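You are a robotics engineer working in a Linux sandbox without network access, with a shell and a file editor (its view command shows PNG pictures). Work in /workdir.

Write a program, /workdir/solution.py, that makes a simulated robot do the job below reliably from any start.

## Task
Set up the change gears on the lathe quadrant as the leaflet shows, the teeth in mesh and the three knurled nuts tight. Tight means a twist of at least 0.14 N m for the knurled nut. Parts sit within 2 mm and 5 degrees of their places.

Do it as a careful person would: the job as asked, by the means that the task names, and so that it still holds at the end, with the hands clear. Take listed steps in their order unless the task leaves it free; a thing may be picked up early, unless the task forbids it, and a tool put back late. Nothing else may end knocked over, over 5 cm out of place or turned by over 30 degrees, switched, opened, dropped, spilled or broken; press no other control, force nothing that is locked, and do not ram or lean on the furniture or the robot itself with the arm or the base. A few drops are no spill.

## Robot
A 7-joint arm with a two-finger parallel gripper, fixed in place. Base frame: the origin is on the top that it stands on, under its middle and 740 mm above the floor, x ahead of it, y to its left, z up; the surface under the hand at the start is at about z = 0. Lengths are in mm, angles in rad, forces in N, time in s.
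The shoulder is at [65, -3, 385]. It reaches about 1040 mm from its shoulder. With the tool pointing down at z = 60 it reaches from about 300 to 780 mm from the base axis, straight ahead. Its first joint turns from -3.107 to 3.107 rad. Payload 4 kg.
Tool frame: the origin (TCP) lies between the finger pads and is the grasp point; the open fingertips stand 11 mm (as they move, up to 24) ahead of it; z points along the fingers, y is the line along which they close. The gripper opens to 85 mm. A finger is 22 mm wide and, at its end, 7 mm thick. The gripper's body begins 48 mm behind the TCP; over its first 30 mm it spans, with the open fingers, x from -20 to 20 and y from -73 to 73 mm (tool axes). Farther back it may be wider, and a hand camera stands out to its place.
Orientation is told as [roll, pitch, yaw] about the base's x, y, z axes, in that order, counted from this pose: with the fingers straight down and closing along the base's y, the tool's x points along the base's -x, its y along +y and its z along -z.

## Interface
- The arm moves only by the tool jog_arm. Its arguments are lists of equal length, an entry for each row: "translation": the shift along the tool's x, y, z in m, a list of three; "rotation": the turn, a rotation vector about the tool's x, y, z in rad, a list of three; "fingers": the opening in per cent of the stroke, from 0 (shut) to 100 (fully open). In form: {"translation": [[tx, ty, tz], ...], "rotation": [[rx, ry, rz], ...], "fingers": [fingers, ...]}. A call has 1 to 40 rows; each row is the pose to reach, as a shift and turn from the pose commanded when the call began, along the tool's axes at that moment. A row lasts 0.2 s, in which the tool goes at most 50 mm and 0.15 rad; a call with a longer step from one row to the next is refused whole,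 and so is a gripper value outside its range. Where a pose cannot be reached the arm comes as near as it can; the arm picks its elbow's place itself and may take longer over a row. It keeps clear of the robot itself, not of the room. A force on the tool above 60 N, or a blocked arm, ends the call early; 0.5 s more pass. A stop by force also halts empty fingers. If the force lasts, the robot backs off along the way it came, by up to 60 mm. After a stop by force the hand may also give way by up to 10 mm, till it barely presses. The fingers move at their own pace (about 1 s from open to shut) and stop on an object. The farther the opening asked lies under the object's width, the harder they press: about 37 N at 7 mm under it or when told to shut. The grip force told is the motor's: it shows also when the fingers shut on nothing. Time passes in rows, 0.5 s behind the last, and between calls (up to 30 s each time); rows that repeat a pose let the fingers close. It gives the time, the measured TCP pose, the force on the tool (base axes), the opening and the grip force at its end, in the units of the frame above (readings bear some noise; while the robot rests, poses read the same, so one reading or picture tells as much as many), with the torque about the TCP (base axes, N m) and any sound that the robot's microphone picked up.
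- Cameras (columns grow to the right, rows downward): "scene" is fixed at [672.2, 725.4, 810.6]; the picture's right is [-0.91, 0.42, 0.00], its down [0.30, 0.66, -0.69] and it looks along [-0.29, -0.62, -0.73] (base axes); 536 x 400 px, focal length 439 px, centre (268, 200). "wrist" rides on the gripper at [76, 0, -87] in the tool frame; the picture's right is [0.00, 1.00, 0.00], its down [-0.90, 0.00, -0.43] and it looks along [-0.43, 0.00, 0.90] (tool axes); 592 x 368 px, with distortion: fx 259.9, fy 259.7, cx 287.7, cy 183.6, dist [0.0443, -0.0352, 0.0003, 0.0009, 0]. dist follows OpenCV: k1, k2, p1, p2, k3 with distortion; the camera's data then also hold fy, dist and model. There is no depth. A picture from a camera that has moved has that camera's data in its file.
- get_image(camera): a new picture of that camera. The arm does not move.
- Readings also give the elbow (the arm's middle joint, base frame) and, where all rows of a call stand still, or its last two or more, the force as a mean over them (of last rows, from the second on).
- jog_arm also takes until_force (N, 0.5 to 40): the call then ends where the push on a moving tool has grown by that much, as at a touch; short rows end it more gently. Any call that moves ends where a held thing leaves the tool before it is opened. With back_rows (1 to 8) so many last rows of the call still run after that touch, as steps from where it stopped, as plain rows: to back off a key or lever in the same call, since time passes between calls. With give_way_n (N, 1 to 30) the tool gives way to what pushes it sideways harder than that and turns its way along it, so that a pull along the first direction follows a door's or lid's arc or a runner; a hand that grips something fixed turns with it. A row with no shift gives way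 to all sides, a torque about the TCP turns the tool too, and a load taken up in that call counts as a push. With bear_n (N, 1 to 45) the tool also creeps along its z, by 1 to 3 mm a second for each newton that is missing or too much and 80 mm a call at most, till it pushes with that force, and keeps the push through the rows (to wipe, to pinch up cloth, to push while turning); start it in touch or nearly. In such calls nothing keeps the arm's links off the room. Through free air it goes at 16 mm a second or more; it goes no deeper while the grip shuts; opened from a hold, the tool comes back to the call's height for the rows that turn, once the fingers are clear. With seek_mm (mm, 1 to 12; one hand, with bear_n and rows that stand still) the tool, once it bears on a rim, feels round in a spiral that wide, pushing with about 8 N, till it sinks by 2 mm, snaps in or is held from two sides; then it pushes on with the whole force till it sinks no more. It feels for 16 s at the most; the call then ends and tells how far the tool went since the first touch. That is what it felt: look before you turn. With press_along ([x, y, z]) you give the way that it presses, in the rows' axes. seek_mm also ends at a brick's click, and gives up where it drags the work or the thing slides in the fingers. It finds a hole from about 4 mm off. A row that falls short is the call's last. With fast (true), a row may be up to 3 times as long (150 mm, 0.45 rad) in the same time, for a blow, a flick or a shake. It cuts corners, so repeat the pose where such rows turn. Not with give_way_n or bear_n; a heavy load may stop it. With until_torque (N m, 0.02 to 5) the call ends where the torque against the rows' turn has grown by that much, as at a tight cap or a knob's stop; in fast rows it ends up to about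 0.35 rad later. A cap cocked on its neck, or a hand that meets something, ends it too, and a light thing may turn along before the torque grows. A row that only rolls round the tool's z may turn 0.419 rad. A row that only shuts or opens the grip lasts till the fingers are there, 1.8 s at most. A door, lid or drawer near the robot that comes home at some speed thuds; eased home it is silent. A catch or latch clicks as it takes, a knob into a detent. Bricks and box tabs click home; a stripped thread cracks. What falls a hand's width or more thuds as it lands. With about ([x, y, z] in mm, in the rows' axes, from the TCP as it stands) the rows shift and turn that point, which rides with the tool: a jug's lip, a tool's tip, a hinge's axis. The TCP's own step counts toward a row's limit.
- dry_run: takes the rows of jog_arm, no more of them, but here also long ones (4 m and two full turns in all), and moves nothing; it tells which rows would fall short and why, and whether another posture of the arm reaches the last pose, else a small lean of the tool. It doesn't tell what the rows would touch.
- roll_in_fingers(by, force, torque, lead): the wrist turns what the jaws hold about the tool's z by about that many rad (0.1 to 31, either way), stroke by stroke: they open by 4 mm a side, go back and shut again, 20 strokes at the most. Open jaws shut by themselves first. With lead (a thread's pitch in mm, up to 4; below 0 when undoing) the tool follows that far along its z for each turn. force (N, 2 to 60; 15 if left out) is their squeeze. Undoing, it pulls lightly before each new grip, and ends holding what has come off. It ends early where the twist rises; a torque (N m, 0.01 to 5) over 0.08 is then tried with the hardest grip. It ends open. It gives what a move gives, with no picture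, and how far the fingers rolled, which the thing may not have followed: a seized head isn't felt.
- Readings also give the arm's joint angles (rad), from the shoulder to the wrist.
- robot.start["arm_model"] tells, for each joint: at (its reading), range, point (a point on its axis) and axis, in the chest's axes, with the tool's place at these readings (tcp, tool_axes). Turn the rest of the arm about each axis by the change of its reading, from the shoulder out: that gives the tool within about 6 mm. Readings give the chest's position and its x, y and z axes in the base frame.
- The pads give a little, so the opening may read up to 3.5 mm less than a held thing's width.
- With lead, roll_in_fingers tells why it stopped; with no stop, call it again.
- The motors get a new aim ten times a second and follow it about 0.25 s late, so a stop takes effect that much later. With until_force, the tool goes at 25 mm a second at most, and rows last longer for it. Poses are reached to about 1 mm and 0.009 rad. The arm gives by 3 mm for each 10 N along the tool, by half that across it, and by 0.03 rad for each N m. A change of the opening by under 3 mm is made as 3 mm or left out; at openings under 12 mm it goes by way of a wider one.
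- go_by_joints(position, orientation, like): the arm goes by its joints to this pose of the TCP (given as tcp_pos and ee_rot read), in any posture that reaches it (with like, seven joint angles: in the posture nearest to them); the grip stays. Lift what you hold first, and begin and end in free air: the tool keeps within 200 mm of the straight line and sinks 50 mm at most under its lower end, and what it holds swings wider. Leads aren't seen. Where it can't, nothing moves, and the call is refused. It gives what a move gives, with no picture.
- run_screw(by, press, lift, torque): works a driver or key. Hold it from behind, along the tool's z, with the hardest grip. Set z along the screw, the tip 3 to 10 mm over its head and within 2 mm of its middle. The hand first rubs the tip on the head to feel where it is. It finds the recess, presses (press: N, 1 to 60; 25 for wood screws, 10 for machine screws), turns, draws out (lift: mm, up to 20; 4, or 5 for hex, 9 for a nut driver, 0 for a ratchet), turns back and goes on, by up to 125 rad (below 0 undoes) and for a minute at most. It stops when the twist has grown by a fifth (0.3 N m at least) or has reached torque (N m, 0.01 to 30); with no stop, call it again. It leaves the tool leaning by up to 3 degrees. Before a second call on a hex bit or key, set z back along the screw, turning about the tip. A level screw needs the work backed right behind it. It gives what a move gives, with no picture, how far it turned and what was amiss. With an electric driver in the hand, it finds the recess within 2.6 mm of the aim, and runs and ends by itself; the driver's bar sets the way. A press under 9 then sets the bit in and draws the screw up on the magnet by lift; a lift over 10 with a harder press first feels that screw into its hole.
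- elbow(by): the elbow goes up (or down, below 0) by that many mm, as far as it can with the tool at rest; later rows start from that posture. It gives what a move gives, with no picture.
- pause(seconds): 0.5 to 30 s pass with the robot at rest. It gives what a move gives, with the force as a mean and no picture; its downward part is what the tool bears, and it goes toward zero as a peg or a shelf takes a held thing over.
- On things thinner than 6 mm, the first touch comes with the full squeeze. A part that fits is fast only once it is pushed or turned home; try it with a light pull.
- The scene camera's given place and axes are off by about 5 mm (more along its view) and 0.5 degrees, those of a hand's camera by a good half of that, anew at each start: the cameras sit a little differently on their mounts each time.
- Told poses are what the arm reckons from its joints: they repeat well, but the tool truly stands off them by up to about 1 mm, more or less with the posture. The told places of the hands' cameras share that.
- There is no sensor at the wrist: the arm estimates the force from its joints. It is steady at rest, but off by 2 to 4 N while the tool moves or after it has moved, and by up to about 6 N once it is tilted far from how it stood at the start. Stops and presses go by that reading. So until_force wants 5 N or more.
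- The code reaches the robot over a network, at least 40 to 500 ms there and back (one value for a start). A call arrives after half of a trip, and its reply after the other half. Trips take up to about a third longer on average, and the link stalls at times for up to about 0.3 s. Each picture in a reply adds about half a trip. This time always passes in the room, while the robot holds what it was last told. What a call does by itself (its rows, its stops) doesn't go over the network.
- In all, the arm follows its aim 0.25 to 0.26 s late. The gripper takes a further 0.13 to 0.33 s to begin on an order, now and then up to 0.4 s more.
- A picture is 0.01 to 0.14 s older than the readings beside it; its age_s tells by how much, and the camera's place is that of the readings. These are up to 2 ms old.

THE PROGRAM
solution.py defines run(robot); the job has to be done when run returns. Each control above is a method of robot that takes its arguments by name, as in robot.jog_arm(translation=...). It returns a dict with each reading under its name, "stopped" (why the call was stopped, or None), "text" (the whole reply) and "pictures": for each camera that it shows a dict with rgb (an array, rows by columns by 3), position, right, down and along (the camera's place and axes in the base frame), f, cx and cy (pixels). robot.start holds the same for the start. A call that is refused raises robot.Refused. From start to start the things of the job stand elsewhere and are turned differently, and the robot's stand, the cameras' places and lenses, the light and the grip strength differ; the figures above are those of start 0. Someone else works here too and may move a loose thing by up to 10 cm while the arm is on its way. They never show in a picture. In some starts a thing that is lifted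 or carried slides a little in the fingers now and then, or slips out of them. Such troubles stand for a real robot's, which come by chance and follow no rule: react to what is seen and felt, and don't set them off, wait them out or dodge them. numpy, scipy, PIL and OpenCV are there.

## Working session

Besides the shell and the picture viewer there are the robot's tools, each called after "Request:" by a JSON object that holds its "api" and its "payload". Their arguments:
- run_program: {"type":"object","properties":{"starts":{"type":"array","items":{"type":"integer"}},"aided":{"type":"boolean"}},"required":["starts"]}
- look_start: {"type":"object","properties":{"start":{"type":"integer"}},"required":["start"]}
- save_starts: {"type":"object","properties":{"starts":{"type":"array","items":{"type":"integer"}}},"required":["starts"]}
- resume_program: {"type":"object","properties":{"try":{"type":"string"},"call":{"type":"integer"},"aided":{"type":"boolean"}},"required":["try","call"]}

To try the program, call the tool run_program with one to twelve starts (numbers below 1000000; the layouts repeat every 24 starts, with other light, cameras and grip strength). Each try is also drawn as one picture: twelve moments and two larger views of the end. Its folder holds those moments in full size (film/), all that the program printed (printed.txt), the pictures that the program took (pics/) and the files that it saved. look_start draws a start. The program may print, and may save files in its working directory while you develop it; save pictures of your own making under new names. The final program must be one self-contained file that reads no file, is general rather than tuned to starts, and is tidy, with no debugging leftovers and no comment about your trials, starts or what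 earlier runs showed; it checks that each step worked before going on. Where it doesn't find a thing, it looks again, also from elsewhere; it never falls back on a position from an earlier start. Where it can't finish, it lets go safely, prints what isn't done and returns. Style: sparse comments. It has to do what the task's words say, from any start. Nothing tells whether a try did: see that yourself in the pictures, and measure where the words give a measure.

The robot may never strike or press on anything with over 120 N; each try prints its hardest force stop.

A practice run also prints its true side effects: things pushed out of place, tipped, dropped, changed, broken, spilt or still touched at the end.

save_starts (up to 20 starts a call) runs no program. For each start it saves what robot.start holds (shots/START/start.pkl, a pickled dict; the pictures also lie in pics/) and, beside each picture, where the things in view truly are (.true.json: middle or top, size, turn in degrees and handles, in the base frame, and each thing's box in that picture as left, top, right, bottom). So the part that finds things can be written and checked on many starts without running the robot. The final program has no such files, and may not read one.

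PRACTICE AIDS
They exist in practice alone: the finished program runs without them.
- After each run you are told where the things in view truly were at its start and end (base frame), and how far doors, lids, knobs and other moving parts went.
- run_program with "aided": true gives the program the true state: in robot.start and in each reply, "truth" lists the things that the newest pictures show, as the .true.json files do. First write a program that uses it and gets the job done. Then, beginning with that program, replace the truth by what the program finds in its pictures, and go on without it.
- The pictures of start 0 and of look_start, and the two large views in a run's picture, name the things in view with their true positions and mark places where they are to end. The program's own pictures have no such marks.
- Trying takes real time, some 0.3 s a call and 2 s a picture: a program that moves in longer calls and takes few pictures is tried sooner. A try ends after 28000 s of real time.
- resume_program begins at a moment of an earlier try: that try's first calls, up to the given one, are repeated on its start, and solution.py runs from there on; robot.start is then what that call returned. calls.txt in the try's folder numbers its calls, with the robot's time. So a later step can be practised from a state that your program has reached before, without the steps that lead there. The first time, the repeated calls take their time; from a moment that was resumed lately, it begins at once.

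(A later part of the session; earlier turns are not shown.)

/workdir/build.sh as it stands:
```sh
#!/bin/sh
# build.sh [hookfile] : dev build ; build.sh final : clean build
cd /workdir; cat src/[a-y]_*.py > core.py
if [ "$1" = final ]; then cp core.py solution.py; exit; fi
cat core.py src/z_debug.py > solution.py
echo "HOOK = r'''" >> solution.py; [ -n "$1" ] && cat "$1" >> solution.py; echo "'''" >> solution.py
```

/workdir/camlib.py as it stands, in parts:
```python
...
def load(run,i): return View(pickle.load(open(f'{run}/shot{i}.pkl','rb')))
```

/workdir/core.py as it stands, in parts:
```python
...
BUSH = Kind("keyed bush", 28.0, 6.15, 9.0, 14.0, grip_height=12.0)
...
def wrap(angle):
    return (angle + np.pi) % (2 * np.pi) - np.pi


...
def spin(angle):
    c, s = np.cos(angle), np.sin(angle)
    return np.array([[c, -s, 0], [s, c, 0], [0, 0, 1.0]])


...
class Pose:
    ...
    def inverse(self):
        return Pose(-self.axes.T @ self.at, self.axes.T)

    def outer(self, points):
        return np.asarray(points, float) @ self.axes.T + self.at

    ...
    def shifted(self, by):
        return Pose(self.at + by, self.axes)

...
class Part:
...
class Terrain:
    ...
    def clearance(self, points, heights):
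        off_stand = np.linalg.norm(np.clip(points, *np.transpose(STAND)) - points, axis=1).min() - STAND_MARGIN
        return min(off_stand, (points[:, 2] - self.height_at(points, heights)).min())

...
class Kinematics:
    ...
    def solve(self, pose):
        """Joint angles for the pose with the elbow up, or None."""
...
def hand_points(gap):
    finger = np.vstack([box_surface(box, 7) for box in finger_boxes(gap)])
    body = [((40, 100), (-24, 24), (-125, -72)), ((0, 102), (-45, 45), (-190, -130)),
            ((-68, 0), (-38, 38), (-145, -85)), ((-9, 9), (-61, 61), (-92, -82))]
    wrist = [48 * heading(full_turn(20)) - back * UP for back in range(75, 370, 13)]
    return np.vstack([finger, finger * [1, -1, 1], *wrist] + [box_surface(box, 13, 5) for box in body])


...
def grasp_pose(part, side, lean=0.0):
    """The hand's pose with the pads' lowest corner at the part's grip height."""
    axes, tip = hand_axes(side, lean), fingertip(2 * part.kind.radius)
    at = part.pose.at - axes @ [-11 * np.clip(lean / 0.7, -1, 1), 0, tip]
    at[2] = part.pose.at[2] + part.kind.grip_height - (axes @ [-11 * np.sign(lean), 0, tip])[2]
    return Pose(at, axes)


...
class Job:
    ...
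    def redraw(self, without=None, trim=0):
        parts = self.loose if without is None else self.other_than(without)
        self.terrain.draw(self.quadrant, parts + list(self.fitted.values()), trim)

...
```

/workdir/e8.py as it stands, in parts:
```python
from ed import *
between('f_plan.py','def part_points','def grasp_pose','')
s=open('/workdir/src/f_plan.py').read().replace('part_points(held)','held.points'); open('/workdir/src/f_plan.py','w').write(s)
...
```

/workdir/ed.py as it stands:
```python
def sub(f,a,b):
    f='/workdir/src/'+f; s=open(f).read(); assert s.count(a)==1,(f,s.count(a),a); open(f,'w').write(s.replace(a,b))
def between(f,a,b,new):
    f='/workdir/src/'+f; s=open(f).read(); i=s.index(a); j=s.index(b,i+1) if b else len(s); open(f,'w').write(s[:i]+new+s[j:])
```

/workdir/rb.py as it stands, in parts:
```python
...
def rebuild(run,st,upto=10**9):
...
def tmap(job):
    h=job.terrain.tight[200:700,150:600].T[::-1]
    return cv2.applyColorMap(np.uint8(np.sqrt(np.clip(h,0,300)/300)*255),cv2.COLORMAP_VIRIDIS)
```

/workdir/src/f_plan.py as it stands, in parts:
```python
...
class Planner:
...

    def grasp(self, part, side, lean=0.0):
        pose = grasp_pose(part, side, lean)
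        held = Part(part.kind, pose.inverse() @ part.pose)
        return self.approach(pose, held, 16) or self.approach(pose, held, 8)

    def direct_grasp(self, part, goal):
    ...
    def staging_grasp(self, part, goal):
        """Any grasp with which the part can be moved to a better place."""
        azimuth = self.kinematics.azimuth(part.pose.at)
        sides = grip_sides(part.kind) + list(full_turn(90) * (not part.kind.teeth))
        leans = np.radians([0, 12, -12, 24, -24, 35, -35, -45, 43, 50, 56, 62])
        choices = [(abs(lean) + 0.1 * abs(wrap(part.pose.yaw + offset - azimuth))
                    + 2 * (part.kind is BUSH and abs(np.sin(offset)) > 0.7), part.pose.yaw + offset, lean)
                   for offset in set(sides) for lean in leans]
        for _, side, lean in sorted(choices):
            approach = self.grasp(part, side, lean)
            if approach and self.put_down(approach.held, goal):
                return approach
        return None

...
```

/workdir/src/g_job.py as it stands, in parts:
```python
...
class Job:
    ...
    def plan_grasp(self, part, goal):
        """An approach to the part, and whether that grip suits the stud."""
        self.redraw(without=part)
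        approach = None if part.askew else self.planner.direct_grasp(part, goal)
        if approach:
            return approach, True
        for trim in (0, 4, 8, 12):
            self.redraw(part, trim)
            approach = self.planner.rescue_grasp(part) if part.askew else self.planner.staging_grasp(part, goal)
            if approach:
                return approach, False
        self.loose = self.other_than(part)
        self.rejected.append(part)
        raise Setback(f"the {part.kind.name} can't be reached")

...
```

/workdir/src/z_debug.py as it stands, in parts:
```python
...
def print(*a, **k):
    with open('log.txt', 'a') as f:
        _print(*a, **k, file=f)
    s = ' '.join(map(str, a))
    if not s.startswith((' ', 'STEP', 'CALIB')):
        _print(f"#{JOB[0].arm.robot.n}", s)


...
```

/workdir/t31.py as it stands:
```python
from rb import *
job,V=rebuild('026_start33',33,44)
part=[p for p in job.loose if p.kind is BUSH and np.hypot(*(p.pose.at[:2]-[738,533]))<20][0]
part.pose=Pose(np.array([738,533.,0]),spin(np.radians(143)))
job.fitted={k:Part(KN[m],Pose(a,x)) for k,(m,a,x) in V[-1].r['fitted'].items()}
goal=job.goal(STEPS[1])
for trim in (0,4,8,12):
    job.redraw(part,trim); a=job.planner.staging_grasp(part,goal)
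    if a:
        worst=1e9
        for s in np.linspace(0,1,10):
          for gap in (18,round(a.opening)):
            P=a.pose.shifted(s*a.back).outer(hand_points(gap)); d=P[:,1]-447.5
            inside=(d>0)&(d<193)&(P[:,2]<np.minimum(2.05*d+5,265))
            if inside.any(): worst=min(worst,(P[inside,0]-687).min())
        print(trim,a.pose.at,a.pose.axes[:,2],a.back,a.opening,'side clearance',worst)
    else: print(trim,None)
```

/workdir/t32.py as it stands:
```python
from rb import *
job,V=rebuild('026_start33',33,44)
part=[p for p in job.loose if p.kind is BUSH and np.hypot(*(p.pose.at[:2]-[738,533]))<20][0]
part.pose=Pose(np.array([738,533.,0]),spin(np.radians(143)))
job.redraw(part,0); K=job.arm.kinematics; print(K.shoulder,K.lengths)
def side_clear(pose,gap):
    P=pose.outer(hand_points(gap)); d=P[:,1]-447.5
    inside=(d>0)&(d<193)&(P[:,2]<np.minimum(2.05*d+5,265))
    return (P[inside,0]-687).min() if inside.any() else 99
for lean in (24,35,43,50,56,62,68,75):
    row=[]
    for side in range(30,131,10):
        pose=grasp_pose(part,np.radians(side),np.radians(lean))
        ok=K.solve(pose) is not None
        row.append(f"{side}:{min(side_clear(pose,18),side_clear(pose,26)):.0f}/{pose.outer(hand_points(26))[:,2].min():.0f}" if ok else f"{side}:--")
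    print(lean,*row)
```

```bash
cd /workdir && ls runs | tail -12; ls shots/33 shots/33/pics; cat rb.py; cat ed.py; python3 - <<'E'
import json,glob
for f in glob.glob('shots/33/pics/*scene*.true.json'):
    d=json.load(open(f))
    for t in (d if isinstance(d,list) else d.get('things',d)):
        print({k:t[k] for k in t if k!='box'})
E
```

```text
023_start6
024_start2
024_start3
024_start6
025_start2
025_start3
025_start6
026_start24
026_start25
026_start29
026_start33
026_start36
shots/33:
pics
start.pkl

shots/33/pics:
000_scene.json
000_scene.png
000_scene.true.json
000_wrist.json
000_wrist.png
000_wrist.true.json
from dv import *
class R:
    def __init__(s,start): s.start=start
    class Refused(Exception): pass
def rebuild(run,st,upto=10**9):
    start=pickle.load(open(f'shots/{st}/start.pkl','rb'))
    job=Job(R(start)); V=list(views(run,lambda r:r['n']<=upto))
    job.adopt(V[-1].q)
    for v in V:
        if 'calibrate_camera' in v.r['stack'] or 'look_around' in v.r['stack'] or 'insert' in v.r['stack'] or 'line_up' in v.r['stack']: continue
        if v.tool is None:
            rough=spot_quadrant(v)
            if rough is None: continue
            v.mount+=job.quadrant.at-rough.at
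        job.take_in(v)
    az=job.arm.kinematics.azimuth(job.quadrant.at); job.key_heading=job.quadrant.yaw+np.pi*(np.cos(job.quadrant.yaw-az)<0)
    return job,V
def put(job,pose,gap=85):
    job.arm.reading={'tcp_pos':pose.at,'ee_rot':Rotation.from_matrix(pose.axes@FINGERS_DOWN).as_euler('xyz'),'finger_gap':gap,'joint angles':job.arm.kinematics.solve(pose)}
def tmap(job):
    h=job.terrain.tight[200:700,150:600].T[::-1]
    return cv2.applyColorMap(np.uint8(np.sqrt(np.clip(h,0,300)/300)*255),cv2.COLORMAP_VIRIDIS)
def sub(f,a,b):
    f='/workdir/src/'+f; s=open(f).read(); assert s.count(a)==1,(f,s.count(a),a); open(f,'w').write(s.replace(a,b))
def between(f,a,b,new):
    f='/workdir/src/'+f; s=open(f).read(); i=s.index(a); j=s.index(b,i+1) if b else len(s); open(f,'w').write(s[:i]+new+s[j:])
{'name': 'keyed bush', 'centre': [566.0, 138.0, 14.0], 'size': [28.0, 28.0, 28.0], 'yaw': -25.0, 'tilt': 0, 'foot_top_z': [0.0, 28.0]}
{'name': 'keyed bush', 'centre': [710.0, 25.0, 14.0], 'size': [28.0, 28.0, 28.0], 'yaw': 51.0, 'tilt': 0, 'foot_top_z': [0.0, 28.0]}
{'name': 'keyed bush', 'centre': [738.0, 533.0, 14.0], 'size': [28.0, 28.0, 28.0], 'yaw': 144.0, 'tilt': 0, 'foot_top_z': [0.0, 28.0]}
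{'name': 'bright steel gear', 'centre': [640.0, 368.0, 6.0], 'size': [52.0, 52.0, 12.0], 'yaw': -100.0, 'tilt': 0, 'foot_top_z': [0.0, 12.0]}
{'name': 'black iron gear', 'centre': [304.0, 231.0, 6.0], 'size': [60.0, 60.0, 12.0], 'yaw': 107.0, 'tilt': 0, 'foot_top_z': [0.0, 12.0]}
{'name': 'yellow brass gear', 'centre': [297.0, 42.0, 6.0], 'size': [48.0, 48.0, 12.0], 'yaw': 139.0, 'tilt': 0, 'foot_top_z': [0.0, 12.0]}
{'name': 'brown fiber gear', 'centre': [405.0, 314.0, 6.0], 'size': [58.0, 58.0, 12.0], 'yaw': -112.0, 'tilt': 0, 'foot_top_z': [0.0, 12.0]}
{'name': 'red spacing collar', 'centre': [382.0, 139.0, 6.0], 'size': [29.0, 29.0, 12.0], 'yaw': 151.0, 'tilt': 0, 'foot_top_z': [0.0, 12.0]}
{'name': 'red spacing collar', 'centre': [693.0, 280.0, 6.0], 'size': [29.0, 29.0, 12.0], 'yaw': 170.0, 'tilt': 0, 'foot_top_z': [0.0, 12.0]}
{'name': 'knurled nut', 'centre': [773.0, 325.0, 8.0], 'size': [24.0, 23.0, 16.0], 'yaw': -23.0, 'tilt': 0, 'foot_top_z': [0.0, 16.0]}
{'name': 'knurled nut', 'centre': [691.0, 76.0, 8.0], 'size': [24.0, 23.0, 16.0], 'yaw': -69.0, 'tilt': 0, 'foot_top_z': [0.0, 16.0]}
{'name': 'knurled nut', 'centre': [856.0, 350.0, 8.0], 'size': [24.0, 23.0, 16.0], 'yaw': 100.0, 'tilt': 0, 'foot_top_z': [0.0, 16.0]}
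{'name': 'change gear leaflet', 'centre': [477.0, 544.0, 133.0], 'size': [420.0, 193.0, 265.0], 'yaw': 0.0, 'tilt': 0, 'foot_top_z': [0.0, 265.0]}
{'name': 'brass thumb nut', 'centre': [130.0, 360.0, 11.0], 'size': [22.0, 21.0, 21.0], 'yaw': -90.0, 'tilt': 0, 'foot_top_z': [0.0, 21.0]}
{'name': 'pump dowel', 'centre': [128.0, 275.0, 29.0], 'size': [8.0, 8.0, 48.0], 'yaw': -90.0, 'tilt': 0, 'foot_top_z': [5.0, 53.0]}
{'name': 'hex drive shaft', 'centre': [80.0, 275.0, 53.0], 'size': [15.0, 17.0, 96.0], 'yaw': 0.0, 'tilt': 0, 'foot_top_z': [5.0, 101.0]}
```

View /workdir/shots/33/pics/000_scene.png

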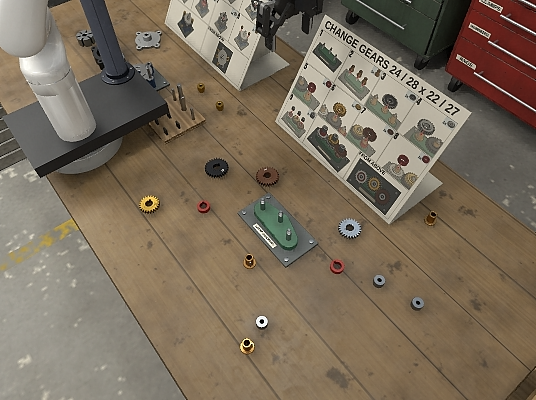

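```bash
cd /workdir && sh build.sh && time python3 t32.py; grep -n "REFUSED\|reach" runs/026_start33/log.txt | head -20; ls runs/026_start33 | head -20
```

```text
[ 60.     0.09 384.8 ] [420.8 314.4 309.5]
24 30:-- 40:-- 50:-- 60:-- 70:-- 80:-- 90:-- 100:-- 110:-- 120:-- 130:--
35 30:-90/12 40:-72/12 50:-48/12 60:-43/12 70:-32/12 80:-- 90:-- 100:-- 110:-- 120:-- 130:--
43 30:-106/12 40:-78/12 50:-57/12 60:-45/12 70:-35/12 80:-23/12 90:-- 100:-- 110:-- 120:-- 130:--
50 30:-121/12 40:-89/12 50:-61/12 60:-50/12 70:-36/12 80:-24/12 90:-- 100:-- 110:-- 120:-- 130:--
56 30:-126/12 40:-92/12 50:-66/12 60:-53/12 70:-38/12 80:-25/12 90:-- 100:-- 110:-- 120:-- 130:--
62 30:-129/6 40:-101/6 50:-69/6 60:-56/6 70:-40/6 80:-26/6 90:-- 100:-- 110:-- 120:-- 130:--
68 30:-131/-6 40:-110/-6 50:-73/-6 60:-58/-6 70:-41/-6 80:-26/-6 90:-- 100:-- 110:-- 120:-- 130:--
75 30:-137/-21 40:-116/-21 50:-77/-21 60:-60/-21 70:-45/-21 80:-27/-21 90:-- 100:-- 110:-- 120:-- 130:--
calls.txt
film
film.png
log.txt
pics
printed.txt
solution.py
views.pkl
real	0m5.463s
user	0m5.283s
sys	0m0.288s
```

```bash
cd /workdir && cat > t33.py <<'E'
from rb import *
import time
job,V=rebuild('026_start33',33,44)
part=[p for p in job.loose if p.kind is BUSH and np.hypot(*(p.pose.at[:2]-[738,533]))<20][0]
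print('seen at',part.pose.at)
part.pose=Pose(np.array([738,533.,0]),spin(np.radians(143)))
K=job.arm.kinematics
def side_clear(pose,gap):
    P=pose.outer(hand_points(gap)); d=P[:,1]-447.5
    inside=(d>0)&(d<193)&(P[:,2]<np.minimum(2.05*d+5,265))
    return (P[inside,0]-687).min() if inside.any() else 99
maps={}
for trim in (0,4,8,12,16,20,26,32):
    job.redraw(part,trim); maps[trim]=job.terrain.tight.copy()
for aside in (0,8,16,24):
  best=[]
  for lean in (30,35,43,50,56,62):
    for side in range(50,100,2):
        pose=grasp_pose(part,np.radians(side),np.radians(lean)); pose=pose.shifted(aside*pose.axes[:,1])
        if K.solve(pose) is None: continue
        gap=18+8+2*aside
        P=pose.outer(np.vstack([hand_points(18),hand_points(gap)]))
        need=next((t for t in maps if job.terrain.clearance(P,maps[t])>0.5),99)
        best.append((round(min(side_clear(pose,18),side_clear(pose,gap))),need,side,lean))
  print(aside,sorted(best,reverse=True)[:5], pose.axes[:,1])
job.redraw(part,0); cv2.imwrite('v/a.png',tmap(job))
E
python3 t33.py
```

```text
seen at [737.8  531.33   0.  ]
0 [(-20, 16, 84, 62), (-20, 16, 84, 56), (-22, 26, 82, 50), (-22, 20, 82, 56), (-23, 26, 80, 43)] [0.99 0.14 0.  ]
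8 [(-14, 16, 82, 56), (-14, 16, 82, 50), (-15, 16, 82, 62), (-16, 20, 80, 56), (-16, 20, 80, 50)] [0.99 0.14 0.  ]
16 [(-8, 12, 80, 56), (-8, 12, 80, 50), (-9, 16, 80, 62), (-11, 16, 78, 62), (-11, 16, 78, 56)] [0.99 0.14 0.  ]
24 [(-5, 12, 80, 62), (-6, 12, 78, 50), (-7, 12, 78, 62), (-7, 12, 78, 56), (-9, 16, 74, 43)] [0.99 0.14 0.  ]
```

```bash
cd /workdir && python3 - <<'E'
from ed import *
sub('f_plan.py','''    def grasp(self, part, side, lean=0.0):
        pose = grasp_pose(part, side, lean)
        held = Part(part.kind, pose.inverse() @ part.pose)
        return self.approach(pose, held, 16) or self.approach(pose, held, 8)
''','''    def grasp(self, part, side, lean=0.0, aside=0.0):
        """With `aside` the hand stands off the part's middle, and one finger draws the part over."""
        pose = grasp_pose(part, side, lean) @ Pose(np.array([0.0, aside, 0.0]))
        held = Part(part.kind, pose.inverse() @ part.pose)
        return self.approach(pose, held, 16 + 2 * abs(aside)) or self.approach(pose, held, 8 + 2 * abs(aside))
''')
between('f_plan.py','        choices = [(abs(lean) + 0.1 * abs(wrap(part.pose.yaw + offset - azimuth))','            if approach and self.put_down','''        asides = (0,) if part.kind.teeth else (0, 16, -16)
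        choices = [(abs(lean) + 0.1 * abs(wrap(part.pose.yaw + offset - azimuth)) + abs(aside) / 5
                    + 2 * (part.kind is BUSH and abs(np.sin(offset)) > 0.7), part.pose.yaw + offset, lean, aside)
                   for offset, lean, aside in itertools.product(set(sides), leans, asides)]
        for _, *choice in sorted(choices):
            approach = self.grasp(part, *choice)
''')
sub('g_job.py','for trim in (0, 4, 8, 12):','for trim in (0, 4, 8, 12, 16, 22, 30):')
E
sh build.sh; sed -i 's/for trim in (0,4,8,12):/import time\nfor trim in (0,4,8,12,16,22):/; s/job.redraw(part,trim); a=/t0=time.time(); job.redraw(part,trim); a=/; s/else: print(trim,None)/else: print(trim,None,time.time()-t0)/' t31.py; python3 t31.py; cat src/z_debug.py | head -140
```

```text
0 None 3.3322482109069824
4 None 3.3333654403686523
8 None 3.5901777744293213
12 [751.51 518.64  36.02] [ 0.15  0.75 -0.64] [-13.19 -67.85  58.  ] 66 side clearance -9.249562863571668
16 [736.02 516.86  33.1 ] [ 0.11  0.88 -0.47] [ -9.63 -78.4   42.  ] 34 side clearance -21.459026192559577
22 [736.6  521.57  36.02] [ 0.09  0.76 -0.64] [ -8.42 -68.61  58.  ] 34 side clearance -20.534155367288008


# ---- debug
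import pickle, time, inspect as _inspect
np.set_printoptions(precision=2, suppress=True, linewidth=200)
LOG = []
_print = print


def print(*a, **k):
    with open('log.txt', 'a') as f:
        _print(*a, **k, file=f)
    s = ' '.join(map(str, a))
    if not s.startswith((' ', 'STEP', 'CALIB')):
        _print(f"#{JOB[0].arm.robot.n}", s)


_t0 = time.time()


def _wrap(cls, name, after):
    inner = getattr(cls, name)

    def outer(self, *a, **k):
        result = inner(self, *a, **k)
        after(self, result, *a, **k)
        return result
    setattr(cls, name, outer)


class Spy:
    def __init__(self, robot):
        self.robot, self.start, self.Refused, self.n, self.last = robot, robot.start, robot.Refused, 0, robot.start

    def __getattr__(self, name):
        def call(**k):
            try:
                r = getattr(self.robot, name)(**k)
            except self.Refused as e:
                print('   REFUSED', name, e)
                raise
            self.n += 1
            self.last = r
            if name != 'get_image':
                ex = [l[:110] for l in r['text'].split('\n') if l.split(':')[0] not in ('t', 'tcp_pos', 'ee_rot', 'force', 'wrist_torque', 'finger_gap', 'finger_force', 'joint angles', 'elbow', 'chest position', 'chest axes', 'mean force') and 'joints allow' not in l and not l.startswith('truth')]
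                who = '<'.join(f.function for f in _inspect.stack()[2:6] if f.function not in ('outer', '<genexpr>', 'run', 'fit_part'))
                print(f"  #{self.n} {r['t']:.0f}s {name[:4]} {who} {np.array(r['tcp_pos'])} f{np.array(r['force'])} g{r['finger_gap']}", *ex)
            return r
        return call


def _looked(arm, view):
    view.truth = arm.robot.last.get('truth', [])
    job = JOB[0]
    stack = [f.function for f in _inspect.stack()[2:7]]
    pic = {k: v for k, v in view.picture.items() if k != 'rgb'}
    LOG.append(dict(n=arm.robot.n, pic=pic, png=cv2.imencode('.png', view.picture['rgb'])[1], tool=None if view.tool is None else (view.tool.at, view.tool.axes), gap=view.gap,
                    mount=arm.mount.copy(), truth=view.truth, stack=stack, quadrant=None if job.quadrant is None else (job.quadrant.at, job.quadrant.axes),
                    held=None if job.held is None else (job.held.kind.name, job.held.pose.at.copy(), job.held.pose.axes.copy()),
                    fitted={k: (p.kind.name, p.pose.at, p.pose.axes) for k, p in job.fitted.items()}, keys=dict(job.keys), step=getattr(job, 'now', None)))
    with open('views.pkl', 'ab') as f:
        pickle.dump(LOG.pop(), f)


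_wrap(Arm, 'look', _looked)
_wrap(Arm, 'look_from_outside', _looked)
_wrap(Job, 'calibrate_camera', lambda job, _: print('CALIB', job.quadrant.at, np.degrees(job.quadrant.yaw), job.arm.mount[:3], job.arm.mount[3:] * 1000))
_fit = Job.fit_part


def _fit_part(job, step):
    job.now = (step[0].name, *step[1:])
    print('STEP', job.now, round(time.time() - _t0))
    _fit(job, step)


Job.fit_part = _fit_part
_measure = measure


def measure(view, kind, guess, span):
    r = _measure(view, kind, guess, span)
    near = [t for t in getattr(view, 'truth', []) if t['name'] == kind.name and np.hypot(*(np.array(t['centre'][:2]) - guess[:2])) < 20]
    print('   measure', kind.name, r[0].at, round(np.degrees(r[0].yaw), 1), round(r[1], 2), round(r[2], 2),
          *[(r[0].at[:2] - t['centre'][:2], round(np.degrees(wrap(r[0].yaw - np.radians(t['yaw']))), 1)) for t in near])
    return r


def _spy(name, show):
    inner = globals()[name]

    def outer(*a, **k):
        t0 = time.process_time()
        r = inner(*a, **k)
        print('   ' + name, show(r, *a), f'{time.process_time() - t0:.1f}s')
        return r
    globals()[name] = outer


def _located(r, kind, pairs, *a):
    c = r[0].outer(kind.height / 2 * UP)
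    t = min([t for v, _ in pairs for t in v.truth if t['name'] == kind.name], key=lambda t: np.linalg.norm(t['centre'] - c), default=None)
    return f"{kind.name} q{JOB[0].quadrant.inner(c)} tilt {np.degrees(r[0].tilt):.0f} fit {r[1]:.2f}" + (f" true d{c - t['centre']} tilt {t.get('tilt')}" if t else '')


_spy('locate', _located)
_spy('height_above_seat', lambda r, *a: np.array(r))
_spy('spot_stray', lambda r, k, p, q: r is not None and q.inner(r))
_spy('fit_in_hand', lambda r, v, k, h: f"{r.outer(k.height / 2 * UP) - h.outer(k.height / 2 * UP)} {np.degrees(Rotation.from_matrix(r.axes @ h.axes.T).as_rotvec())}")


def _inspected(job, _, step):
    T = job.arm.robot.last.get('truth', [])
    for (stud, seat), p in job.fitted.items():
        t = [t for t in T if t['name'] == p.kind.name and np.hypot(*(np.array(t['centre'][:2]) - p.pose.at[:2])) < 9]
        if t and seat == max(s for q, s in job.fitted if q == stud) and (seat < 55 or stud == step[1]):
            print('   on', stud, p.kind.name, 'dz', round(t[0]['foot_top_z'][0] - seat, 1), 'yaw err', round(np.degrees(wrap(p.pose.yaw - np.radians(t[0]['yaw']))), 1), 'key-part', round(np.degrees(wrap(job.keys[stud] - p.pose.yaw)), 1))


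_wrap(Job, 'inspect', _inspected)
JOB = []


_run, _Job = run, Job


def Job_(robot):
    JOB.append(_Job(robot))
    return JOB[0]


def run(robot):
    global Job
    exec(HOOK, globals())
    Job = Job_
    _run(Spy(robot))
```

Request:
{"api": "run_program", "payload": {"starts": [33,36,28,32,41], "aided": true}}

```text
start 33: the program ran to its end; ended at 1535 s after 399 calls; force stops 0; side effects: none; picture: runs/027_start33/film.png
truly, at the start (base frame, mm): keyed bush middle [566.0, 138.0, 14.0], turned -25.0 degrees; keyed bush middle [710.0, 25.0, 14.0], turned 51.0 degrees; keyed bush middle [738.0, 533.0, 14.0], turned 144.0 degrees; bright steel gear middle [640.0, 368.0, 6.0], turned -100.0 degrees; black iron gear middle [304.0, 231.0, 6.0], turned 107.0 degrees; yellow brass gear middle [297.0, 42.0, 6.0], turned 139.0 degrees; brown fiber gear middle [405.0, 314.0, 6.0], turned -112.0 degrees; red spacing collar middle [382.0, 139.0, 6.0], turned 151.0 degrees; red spacing collar middle [693.0, 280.0, 6.0], turned 170.0 degrees; knurled nut middle [773.0, 325.0, 8.0], turned -23.0 degrees; knurled nut middle [691.0, 76.0, 8.0], turned -69.0 degrees; knurled nut middle [856.0, 350.0, 8.0], turned 100.0 degrees; change gear leaflet middle [477.0, 544.0, 133.0], turned 0.0 degrees; brass thumb nut middle [130.0, 360.0, 11.0], turned -90.0 degrees; pump dowel middle [128.0, 275.0, 29.0], turned -90.0 degrees; hex drive shaft middle [80.0, 275.0, 53.0], turned 0.0 degrees
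truly, at the end (base frame, mm): bright steel gear middle [484.0, 239.0, 36.0], turned 3.0 degrees; black iron gear middle [535.0, 250.0, 36.0], turned 1.0 degrees; yellow brass gear middle [535.0, 250.0, 48.0], turned 0.0 degrees; brown fiber gear middle [582.0, 235.0, 48.0], turned -7.0 degrees; red spacing collar middle [484.0, 239.0, 48.0], turned 3.0 degrees; knurled nut middle [535.0, 250.0, 63.0], turned -19.0 degrees; knurled nut middle [484.0, 239.0, 63.0], turned -41.0 degrees; knurled nut middle [582.0, 235.0, 63.0], turned 98.0 degrees; change gear leaflet middle [468.0, 558.0, 133.0], turned 3.0 degrees; hex drive shaft middle [80.0, 275.0, 53.0], turned 0.0 degrees; vane holder middle [80.0, 235.0, 7.0], turned 0.0 degrees
#51 the fingers didn't get the keyed bush; trying again

start 36: the program ran to its end; ended at 1444 s after 388 calls; force stops 0; side effects: none; picture: runs/027_start36/film.png
truly, at the start (base frame, mm): keyed bush middle [341.0, 240.0, 14.0], turned 33.0 degrees; keyed bush middle [664.0, 105.0, 14.0], turned 14.0 degrees; keyed bush middle [712.0, 78.0, 14.0], turned -178.0 degrees; bright steel gear middle [537.0, 126.0, 6.0], turned -128.0 degrees; black iron gear middle [394.0, 311.0, 6.0], turned -94.0 degrees; yellow brass gear middle [360.0, 104.0, 6.0], turned -168.0 degrees; brown fiber gear middle [201.0, 386.0, 6.0], turned -21.0 degrees; red spacing collar middle [422.0, 419.0, 6.0], turned -92.0 degrees; red spacing collar middle [776.0, 406.0, 6.0], turned -45.0 degrees; knurled nut middle [597.0, 316.0, 8.0], turned 78.0 degrees; knurled nut middle [568.0, 404.0, 8.0], turned -129.0 degrees; knurled nut middle [874.0, 222.0, 8.0], turned 34.0 degrees
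truly, at the end (base frame, mm): bright steel gear middle [484.0, 239.0, 36.0], turned 1.0 degrees; black iron gear middle [535.0, 250.0, 36.0], turned 2.0 degrees; yellow brass gear middle [535.0, 250.0, 48.0], turned 1.0 degrees; brown fiber gear middle [582.0, 235.0, 48.0], turned 7.0 degrees; red spacing collar middle [484.0, 239.0, 48.0], turned 3.0 degrees; knurled nut middle [484.0, 239.0, 63.0], turned 77.0 degrees; knurled nut middle [535.0, 250.0, 63.0], turned -140.0 degrees; knurled nut middle [582.0, 235.0, 63.0], turned 41.0 degrees; change gear leaflet middle [553.0, 556.0, 133.0], turned 1.0 degrees; brass thumb nut middle [130.0, 360.0, 11.0], turned -90.0 degrees; vane holder middle [80.0, 235.0, 7.0], turned 0.0 degrees
#349 the knurled nut isn't in the fingers; trying again

start 28: the program ran to its end; ended at 1354 s after 337 calls; force stops 0; side effects: none; picture: runs/027_start28/film.png
truly, at the start (base frame, mm): keyed bush middle [412.0, 311.0, 14.0], turned -8.0 degrees; keyed bush middle [620.0, 277.0, 14.0], turned 72.0 degrees; keyed bush middle [555.0, 308.0, 14.0], turned -27.0 degrees; bright steel gear middle [259.0, 193.0, 6.0], turned -31.0 degrees; black iron gear middle [374.0, 0.0, 6.0], turned -83.0 degrees; yellow brass gear middle [441.0, 147.0, 6.0], turned -74.0 degrees; brown fiber gear middle [309.0, 362.0, 6.0], turned 84.0 degrees; red spacing collar middle [358.0, 207.0, 6.0], turned -99.0 degrees; red spacing collar middle [691.0, 231.0, 6.0], turned 117.0 degrees; knurled nut middle [813.0, 344.0, 8.0], turned 34.0 degrees; knurled nut middle [516.0, 76.0, 8.0], turned 77.0 degrees; knurled nut middle [605.0, 164.0, 8.0], turned 171.0 degrees; brass thumb nut middle [80.0, 360.0, 11.0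], turned -90.0 degrees; pump dowel middle [78.0, 275.0, 29.0], turned -90.0 degrees; hex drive shaft middle [30.0, 275.0, 53.0], turned 0.0 degrees; change gear leaflet middle [544.0, 567.0, 133.0], turned 2.0 degrees
truly, at the end (base frame, mm): bright steel gear middle [434.0, 239.0, 36.0], turned 4.0 degrees; black iron gear middle [485.0, 250.0, 36.0], turned -1.0 degrees; yellow brass gear middle [485.0, 250.0, 48.0], turned 0.0 degrees; brown fiber gear middle [532.0, 235.0, 48.0], turned -6.0 degrees; red spacing collar middle [434.0, 239.0, 48.0], turned 3.0 degrees; knurled nut middle [532.0, 235.0, 63.0], turned 35.0 degrees; knurled nut middle [485.0, 250.0, 63.0], turned 101.0 degrees; knurled nut middle [434.0, 239.0, 63.0], turned -174.0 degrees; change gear leaflet middle [544.0, 567.0, 133.0], turned 2.0 degrees; vane holder middle [30.0, 235.0, 7.0], turned 0.0 degrees

start 32: the program ran to its end; ended at 1556 s after 418 calls; force stops 0; side effects: none; picture: runs/027_start32/film.png
truly, at the start (base frame, mm): keyed bush middle [644.0, 231.0, 14.0], turned -173.0 degrees; keyed bush middle [493.0, 365.0, 14.0], turned -176.0 degrees; keyed bush middle [803.0, 56.0, 14.0], turned -119.0 degrees; bright steel gear middle [245.0, 197.0, 6.0], turned -130.0 degrees; black iron gear middle [346.0, 355.0, 6.0], turned -26.0 degrees; yellow brass gear middle [526.0, 161.0, 6.0], turned -104.0 degrees; brown fiber gear middle [226.0, 445.0, 6.0], turned -132.0 degrees; red spacing collar middle [740.0, 255.0, 6.0], turned 10.0 degrees; red spacing collar middle [777.0, 394.0, 6.0], turned -115.0 degrees; knurled nut middle [424.0, 409.0, 8.0], turned 102.0 degrees; knurled nut middle [589.0, 220.0, 8.0], turned -131.0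 degrees; knurled nut middle [711.0, 29.0, 8.0], turned 21.0 degrees; pump dowel middle [78.0, 275.0, 29.0], turned -90.0 degrees; brass thumb nut middle [80.0, 360.0, 11.0], turned -90.0 degrees; hex drive shaft middle [30.0, 275.0, 53.0], turned 0.0 degrees; vane holder middle [30.0, 235.0, 7.0], turned 0.0 degrees
truly, at the end (base frame, mm): bright steel gear middle [434.0, 239.0, 36.0], turned 2.0 degrees; black iron gear middle [485.0, 250.0, 36.0], turned 1.0 degrees; yellow brass gear middle [485.0, 250.0, 48.0], turned -2.0 degrees; brown fiber gear middle [532.0, 235.0, 48.0], turned -4.0 degrees; red spacing collar middle [434.0, 239.0, 48.0], turned -1.0 degrees; knurled nut middle [434.0, 239.0, 63.0], turned 96.0 degrees; knurled nut middle [485.0, 250.0, 63.0], turned -101.0 degrees; knurled nut middle [532.0, 235.0, 63.0], turned 45.0 degrees; pump dowel middle [78.0, 275.0, 29.0], turned -90.0 degrees; change gear leaflet middle [564.0, 558.0, 133.0], turned 2.0 degrees; brass thumb nut middle [80.0, 360.0, 11.0], turned -90.0 degrees; vane holder middle [30.0, 235.0, 7.0], turned 0.0 degrees
#133 the black iron gear doesn't go onto its stud; trying again

start 41: the program ran to its end; ended at 1342 s after 353 calls; force stops 0; side effects: none; picture: runs/027_start41/film.png
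truly, at the start (base frame, mm): keyed bush middle [622.0, -180.0, 14.0], turned 33.0 degrees; keyed bush middle [645.0, -121.0, 14.0], turned 69.0 degrees; keyed bush middle [687.0, -161.0, 14.0], turned 176.0 degrees; bright steel gear middle [343.0, 207.0, 6.0], turned 104.0 degrees; black iron gear middle [296.0, -127.0, 6.0], turned -148.0 degrees; yellow brass gear middle [373.0, 11.0, 6.0], turned -49.0 degrees; brown fiber gear middle [467.0, 75.0, 6.0], turned 53.0 degrees; red spacing collar middle [523.0, -94.0, 6.0], turned -93.0 degrees; red spacing collar middle [458.0, -417.0, 6.0], turned -111.0 degrees; knurled nut middle [738.0, -222.0, 8.0], turned 142.0 degrees; knurled nut middle [385.0, -69.0, 8.0], turned 121.0 degrees; knurled nut middle [527.0, 25.0, 8.0], turned 120.0 degrees; change gear leaflet middle [630.0, 160.0, 133.0], turned -41.0 degrees; brass thumb nut middle [276.0, 233.0, 11.0], turned -135.0 degrees; pump dowel middle [214.0, 175.0, 29.0], turned -135.0 degrees
truly, at the end (base frame, mm): bright steel gear middle [441.0, -102.0, 36.0], turned -40.0 degrees; black iron gear middle [484.0, -131.0, 36.0], turned -46.0 degrees; yellow brass gear middle [484.0, -130.0, 48.0], turned -47.0 degrees; brown fiber gear middle [507.0, -174.0, 48.0], turned -48.0 degrees; red spacing collar middle [441.0, -102.0, 48.0], turned -35.0 degrees; knurled nut middle [507.0, -175.0, 63.0], turned 140.0 degrees; knurled nut middle [440.0, -102.0, 63.0], turned 129.0 degrees; knurled nut middle [484.0, -131.0, 63.0], turned 100.0 degrees; change gear leaflet middle [630.0, 160.0, 133.0], turned -41.0 degrees
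```

```bash
cd /workdir && grep -n "^  #4[3-9] \|^  #5[0-9] \|^  #6[0-9] \|measure\|trying" runs/027_start33/log.txt | sed -n 1,40p | cut -c1-230; echo; grep -v REFUSED runs/027_start32/log.txt | grep -B28 -A12 "doesn't go onto" | cut -c1-230
```

```text
13:   measure keyed bush [566.46 138.17   0.  ] -25.2 0.64 0.48 (array([0.46, 0.17]), np.float64(-0.2))
15:   measure keyed bush [566.56 138.18   0.  ] -23.7 0.61 0.74 (array([0.56, 0.18]), np.float64(1.3))
35:  #43 110s go_b go<look_at<examine [729.1 425.3 113.2] f[ 0.8 -0.6 -1.7] g85.2
36:  #44 112s go_b go<look_at<examine [728.8 426.3  65. ] f[ 0.  -2.   2.3] g85.2
37:   measure keyed bush [738.52 533.64   0.  ] 143.4 0.67 0.19 (array([0.52, 0.64]), np.float64(-0.6))
38:  #46 129s go_b go<travel<line_up [734.5 453.7 161.8] f[ 1.6  0.  -0.7] g85.2
39:  #47 130s go_b go<travel<line_up [734.8 453.3 112.5] f[ 1.1 -1.2 -2.1] g85.2
40:   measure keyed bush [738.18 534.03   0.  ] 142.5 0.69 0.16 (array([0.18, 1.03]), np.float64(-1.5))
41:  #49 133s jog_ take<pick<_fit_part [733.5 454.  112.2] f[ 1.4 -1.3 -2.3] g66.5
42:  #50 137s jog_ take<pick<_fit_part [747.4 504.5  57. ] f[-0.5 -0.8 -1.6] g66.5 stopped in row 18: the force on the tool changed by as much as was asked; the commanded pose now lies on the r
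43:  #51 139s jog_ take<pick<_fit_part [733.2 453.6 112.1] f[ 0.6 -2.  -0.5] g66.5
44:the fingers didn't get the keyed bush; trying again
45:  #52 141s jog_ set_fingers<recover<_fit_part [733.4 453.8 112.2] f[ 0.6 -2.1 -0.6] g37.2
46:  #53 143s jog_ rise<recover<_fit_part [734.  454.3 125.2] f[-0.4 -2.2 -0.8] g37.2
47:  #54 145s jog_ set_fingers<open_hand<look_at<recover [733.9 454.2 124.8] f[-0.3 -2.1 -0.8] g85.2
48:  #55 150s go_b go<look_at<recover [708.  436.5 188.7] f[-0.1 -0.3 -1.8] g85.2
49:  #57 154s go_b go<look_around [520.  240.3 111. ] f[ 1.3 -1.3  0. ] g85.2
50:  #59 160s go_b go<look_around [477.9 298.5 118.7] f[ 2.  -0.4 -0.5] g85.2
51:  #61 168s go_b go<look_around [477.9 183.  118.7] f[ 0.5 -0.2 -0.9] g85.2
55:  #63 174s go_b go<look_at<examine [723.7 426.9  63.3] f[ 1.5 -0.8 -0.6] g85.2
56:   measure keyed bush [738.39 533.05   0.  ] 142.3 0.66 0.25 (array([0.39, 0.05]), np.float64(-1.7))
57:  #65 182s go_b go<travel<line_up [728.1 457.5 126.7] f[ 1.  -1.6 -0.3] g85.2
58:  #66 183s go_b go<travel<line_up [728.5 457.9  76.6] f[ 1.6 -1.8  0.2] g85.2
59:   measure keyed bush [738.08 534.09   0.  ] 142.5 0.67 0.15 (array([0.08, 1.09]), np.float64(-1.5))
60:  #68 186s jog_ take<pick<_fit_part [728.  458.5  76.4] f[ 1.5 -3.4  0.5] g34.1
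61:  #69 190s jog_ take<pick<_fit_part [736.1 520.7  34.8] f[ 1.4 -2.7  1.2] g34.1
71:   measure keyed bush [532.81 118.18   0.  ] 72.1 0.65 0.41 (array([-0.19,  0.18]), np.float64(-0.9))
74:   measure keyed bush [532.94 118.47   0.  ] 71.9 0.73 0.77 (array([-0.06,  0.47]), np.float64(-1.1))
96:   measure keyed bush [710.    25.76   0.  ] 51.4 0.58 0.44 (array([-0.  ,  0.76]), np.float64(0.4))
98:   measure keyed bush [710.12  26.05   0.  ] 50.6 0.71 0.75 (array([0.12, 1.05]), np.float64(-0.4))
120:   measure black iron gear [303.82 230.78   0.  ] 106.5 0.44 1.01 (array([-0.18, -0.22]), np.float64(-0.5))
122:   measure black iron gear [303.22 231.65   0.  ] 106.3 0.57 0.8 (array([-0.78,  0.65]), np.float64(-0.7))
145:   measure bright steel gear [640.38 368.78   0.  ] -100.2 0.61 1.22 (array([0.38, 0.78]), np.float64(-0.2))
148:   measure bright steel gear [641.05 368.7    0.  ] -100.4 0.65 1.29 (array([1.05, 0.7 ]), np.float64(-0.4))
175:   measure red spacing collar [693.07 280.98   0.  ] 170.5 0.61 0.63 (array([0.07, 0.98]), np.float64(0.5))
178:   measure red spacing collar [692.42 280.32   0.  ] 170.0 0.63 0.64 (array([-0.58,  0.32]), np.float64(0.0))
205:   measure yellow brass gear [297.01  41.96   0.  ] 138.2 0.51 1.04 (array([ 0.01, -0.04]), np.float64(-0.8))
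207:   measure yellow brass gear [298.08  41.84   0.  ] 138.3 0.58 1.15 (array([ 1.08, -0.16]), np.float64(-0.7))
220:   measure yellow brass gear [533.39 119.32   0.  ] 145.2 0.52 1.19 (array([0.39, 0.32]), np.float64(-0.8))
223:   measure yellow brass gear [532.61 119.56   0.  ] 145.4 0.55 0.94 (array([-0.39,  0.56]), np.float64(-0.6))

STEP ('black iron gear', 'middle', 30.0) 182
  #107 288s go_b go<look_at<examine [325.9 328.9  64. ] f[ 0.5 -0.2 -2.1] g85.3
   measure black iron gear [345.85 355.34   0.  ] 0.0 0.44 0.66 (array([-0.15,  0.34]), np.float64(26.0))
  #109 293s go_b go<travel<line_up [345.8 355.5 112.3] f[-1.   0.3 -1.8] g85.3
  #110 294s go_b go<travel<line_up [345.7 354.9  62. ] f[ 0.1 -1.1 -1.8] g85.3
   measure black iron gear [346.7  354.87   0.  ] -25.7 0.6 1.05 (array([ 0.7 , -0.13]), np.float64(0.3))
  #112 297s jog_ take<pick<_fit_part [346.6 354.5  62.8] f[ 0.  -0.9 -1.8] g76.0
  #113 300s jog_ take<pick<_fit_part [347.  354.8  20.2] f[-0.5 -0.7 -0.2] g76.0
  #114 302s jog_ set_fingers<take<pick [347.1 354.8  20.5] f[-0.5 -0.8  0.1] g59.6
  #115 303s jog_ pick<_fit_part [346.8 354.3  62.7] f[-0.5 -1.  -2.5] g59.6
  #116 305s go_b go<travel<insert [485.6 249.9 151. ] f[-0.3 -0.6 -2.1] g59.6
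  #117 307s go_b go<travel<insert [485.7 250.1 100.3] f[-0.5 -2.2 -3.8] g59.6
   fit_in_hand [-0.02  0.16  0.  ] [-0.   -0.13  0.04] 0.2s
  #119 309s jog_ bring<insert<_fit_part [485.5 249.7  91.4] f[-1.9 -0.6 -2.3] g59.6
  #120 312s jog_ bring<slide_down<insert [486.  250.2  69.3] f[ 0.3 -1.4  0.3] g59.6 stopped in row 11: the force on the tool changed by as much as was asked; the commanded pose now lies on the r
  #121 313s jog_ bring<slide_down<insert [485.7 250.1  71. ] f[ 1.  -0.9 -0.5] g59.6
  #122 315s jog_ bring<slide_down<insert [486.  250.4  68.2] f[-0.6 -1.9 -1.6] g59.6 stopped in row 5: the force on the tool changed by as much as was asked; the commanded pose now lies on the ro
  #123 316s jog_ bring<slide_down<insert [485.9 250.5  70.4] f[-1.   0.1 -2.1] g59.6
  #124 317s jog_ bring<slide_down<insert [485.7 250.   68.6] f[-1.1 -1.  -0.6] g59.6 stopped in row 4: the force on the tool changed by as much as was asked; the commanded pose now lies on the ro
  #125 319s jog_ bring<slide_down<insert [485.5 250.5  71.1] f[-1.8 -1.1 -1.4] g59.6
  #126 320s jog_ bring<slide_down<insert [485.7 250.3  67.9] f[-0.1 -0.5 -1.7] g59.6 stopped in row 5: the force on the tool changed by as much as was asked; the commanded pose now lies on the ro
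  #127 322s jog_ bring<slide_down<insert [486.1 250.3  69.9] f[-1.8 -0.5 -3.4] g59.6
  #128 324s jog_ bring<slide_down<insert [486.  250.   68.4] f[-1.9 -0.6 -0.2] g59.6 stopped in row 4: the force on the tool changed by as much as was asked; the commanded pose now lies on the ro
  #129 325s jog_ bring<slide_down<insert [486.2 250.3  70.2] f[-0.3 -1.1 -2.2] g59.6
  #130 327s jog_ bring<slide_down<insert [486.5 250.5  67.1] f[-0.2  0.3 -1.8] g59.6 stopped in row 5: the force on the tool changed by as much as was asked; the commanded pose now lies on the ro
  #131 329s jog_ bring<slide_down<insert [486.5 250.2  69.6] f[ 0.   0.4 -1.1] g59.6
  #132 330s jog_ bring<slide_down<insert [486.2 250.   68.8] f[-1.4 -0.2 -0.2] g59.6 stopped in row 4: the force on the tool changed by as much as was asked; the commanded pose now lies on the ro
  #133 332s jog_ bring<slide_down<insert [486.8 250.  100.4] f[-2.  -0.8 -2.6] g59.6
the black iron gear doesn't go onto its stud; trying again
  #134 335s go_b go<put_down<recover [418.9 115.8 112.4] f[-0.8 -0.4 -3.9] g59.6
  #135 336s go_b go<put_down<recover [419.1 115.7  62.4] f[-0.2 -0.5 -2.9] g59.6
  #136 340s jog_ put_down<recover<_fit_part [418.3 115.9  19.9] f[ 0.4 -0.7  0. ] g59.6
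  #137 342s jog_ set_fingers<release<put_down<recover [418.  115.8  18.9] f[-0.5  0.8 -1.9] g73.9
  #138 343s jog_ release<put_down<recover [418.6 115.7  61.2] f[-1.3 -0.2 -1.1] g73.9
  #139 345s jog_ set_fingers<open_hand<look_at<examine [418.7 115.7  61.1] f[-1.3 -0.2 -1. ] g85.3
  #140 349s go_b go<look_at<examine [400.6  88.6 113.9] f[ 1.4 -0.7 -2.3] g85.3
  #141 351s go_b go<look_at<examine [401.1  88.8  63.8] f[ 0.6 -0.3 -1.7] g85.3
   measure black iron gear [417.22 115.43   0.  ] -1.1 0.49 0.96 (array([0.22, 0.43]), np.float64(-0.1))
  #143 355s go_b go<travel<line_up [416.8 115.8 112.6] f[-0.6 -2.6 -1. ] g85.3
  #144 357s go_b go<travel<line_up [417.4 115.5  62.1] f[-0.6  0.4 -3.9] g85.3
   measure black iron gear [417.79 115.27   0.  ] -1.2 0.57 0.75 (array([0.79, 0.27]), np.float64(-0.2))
```

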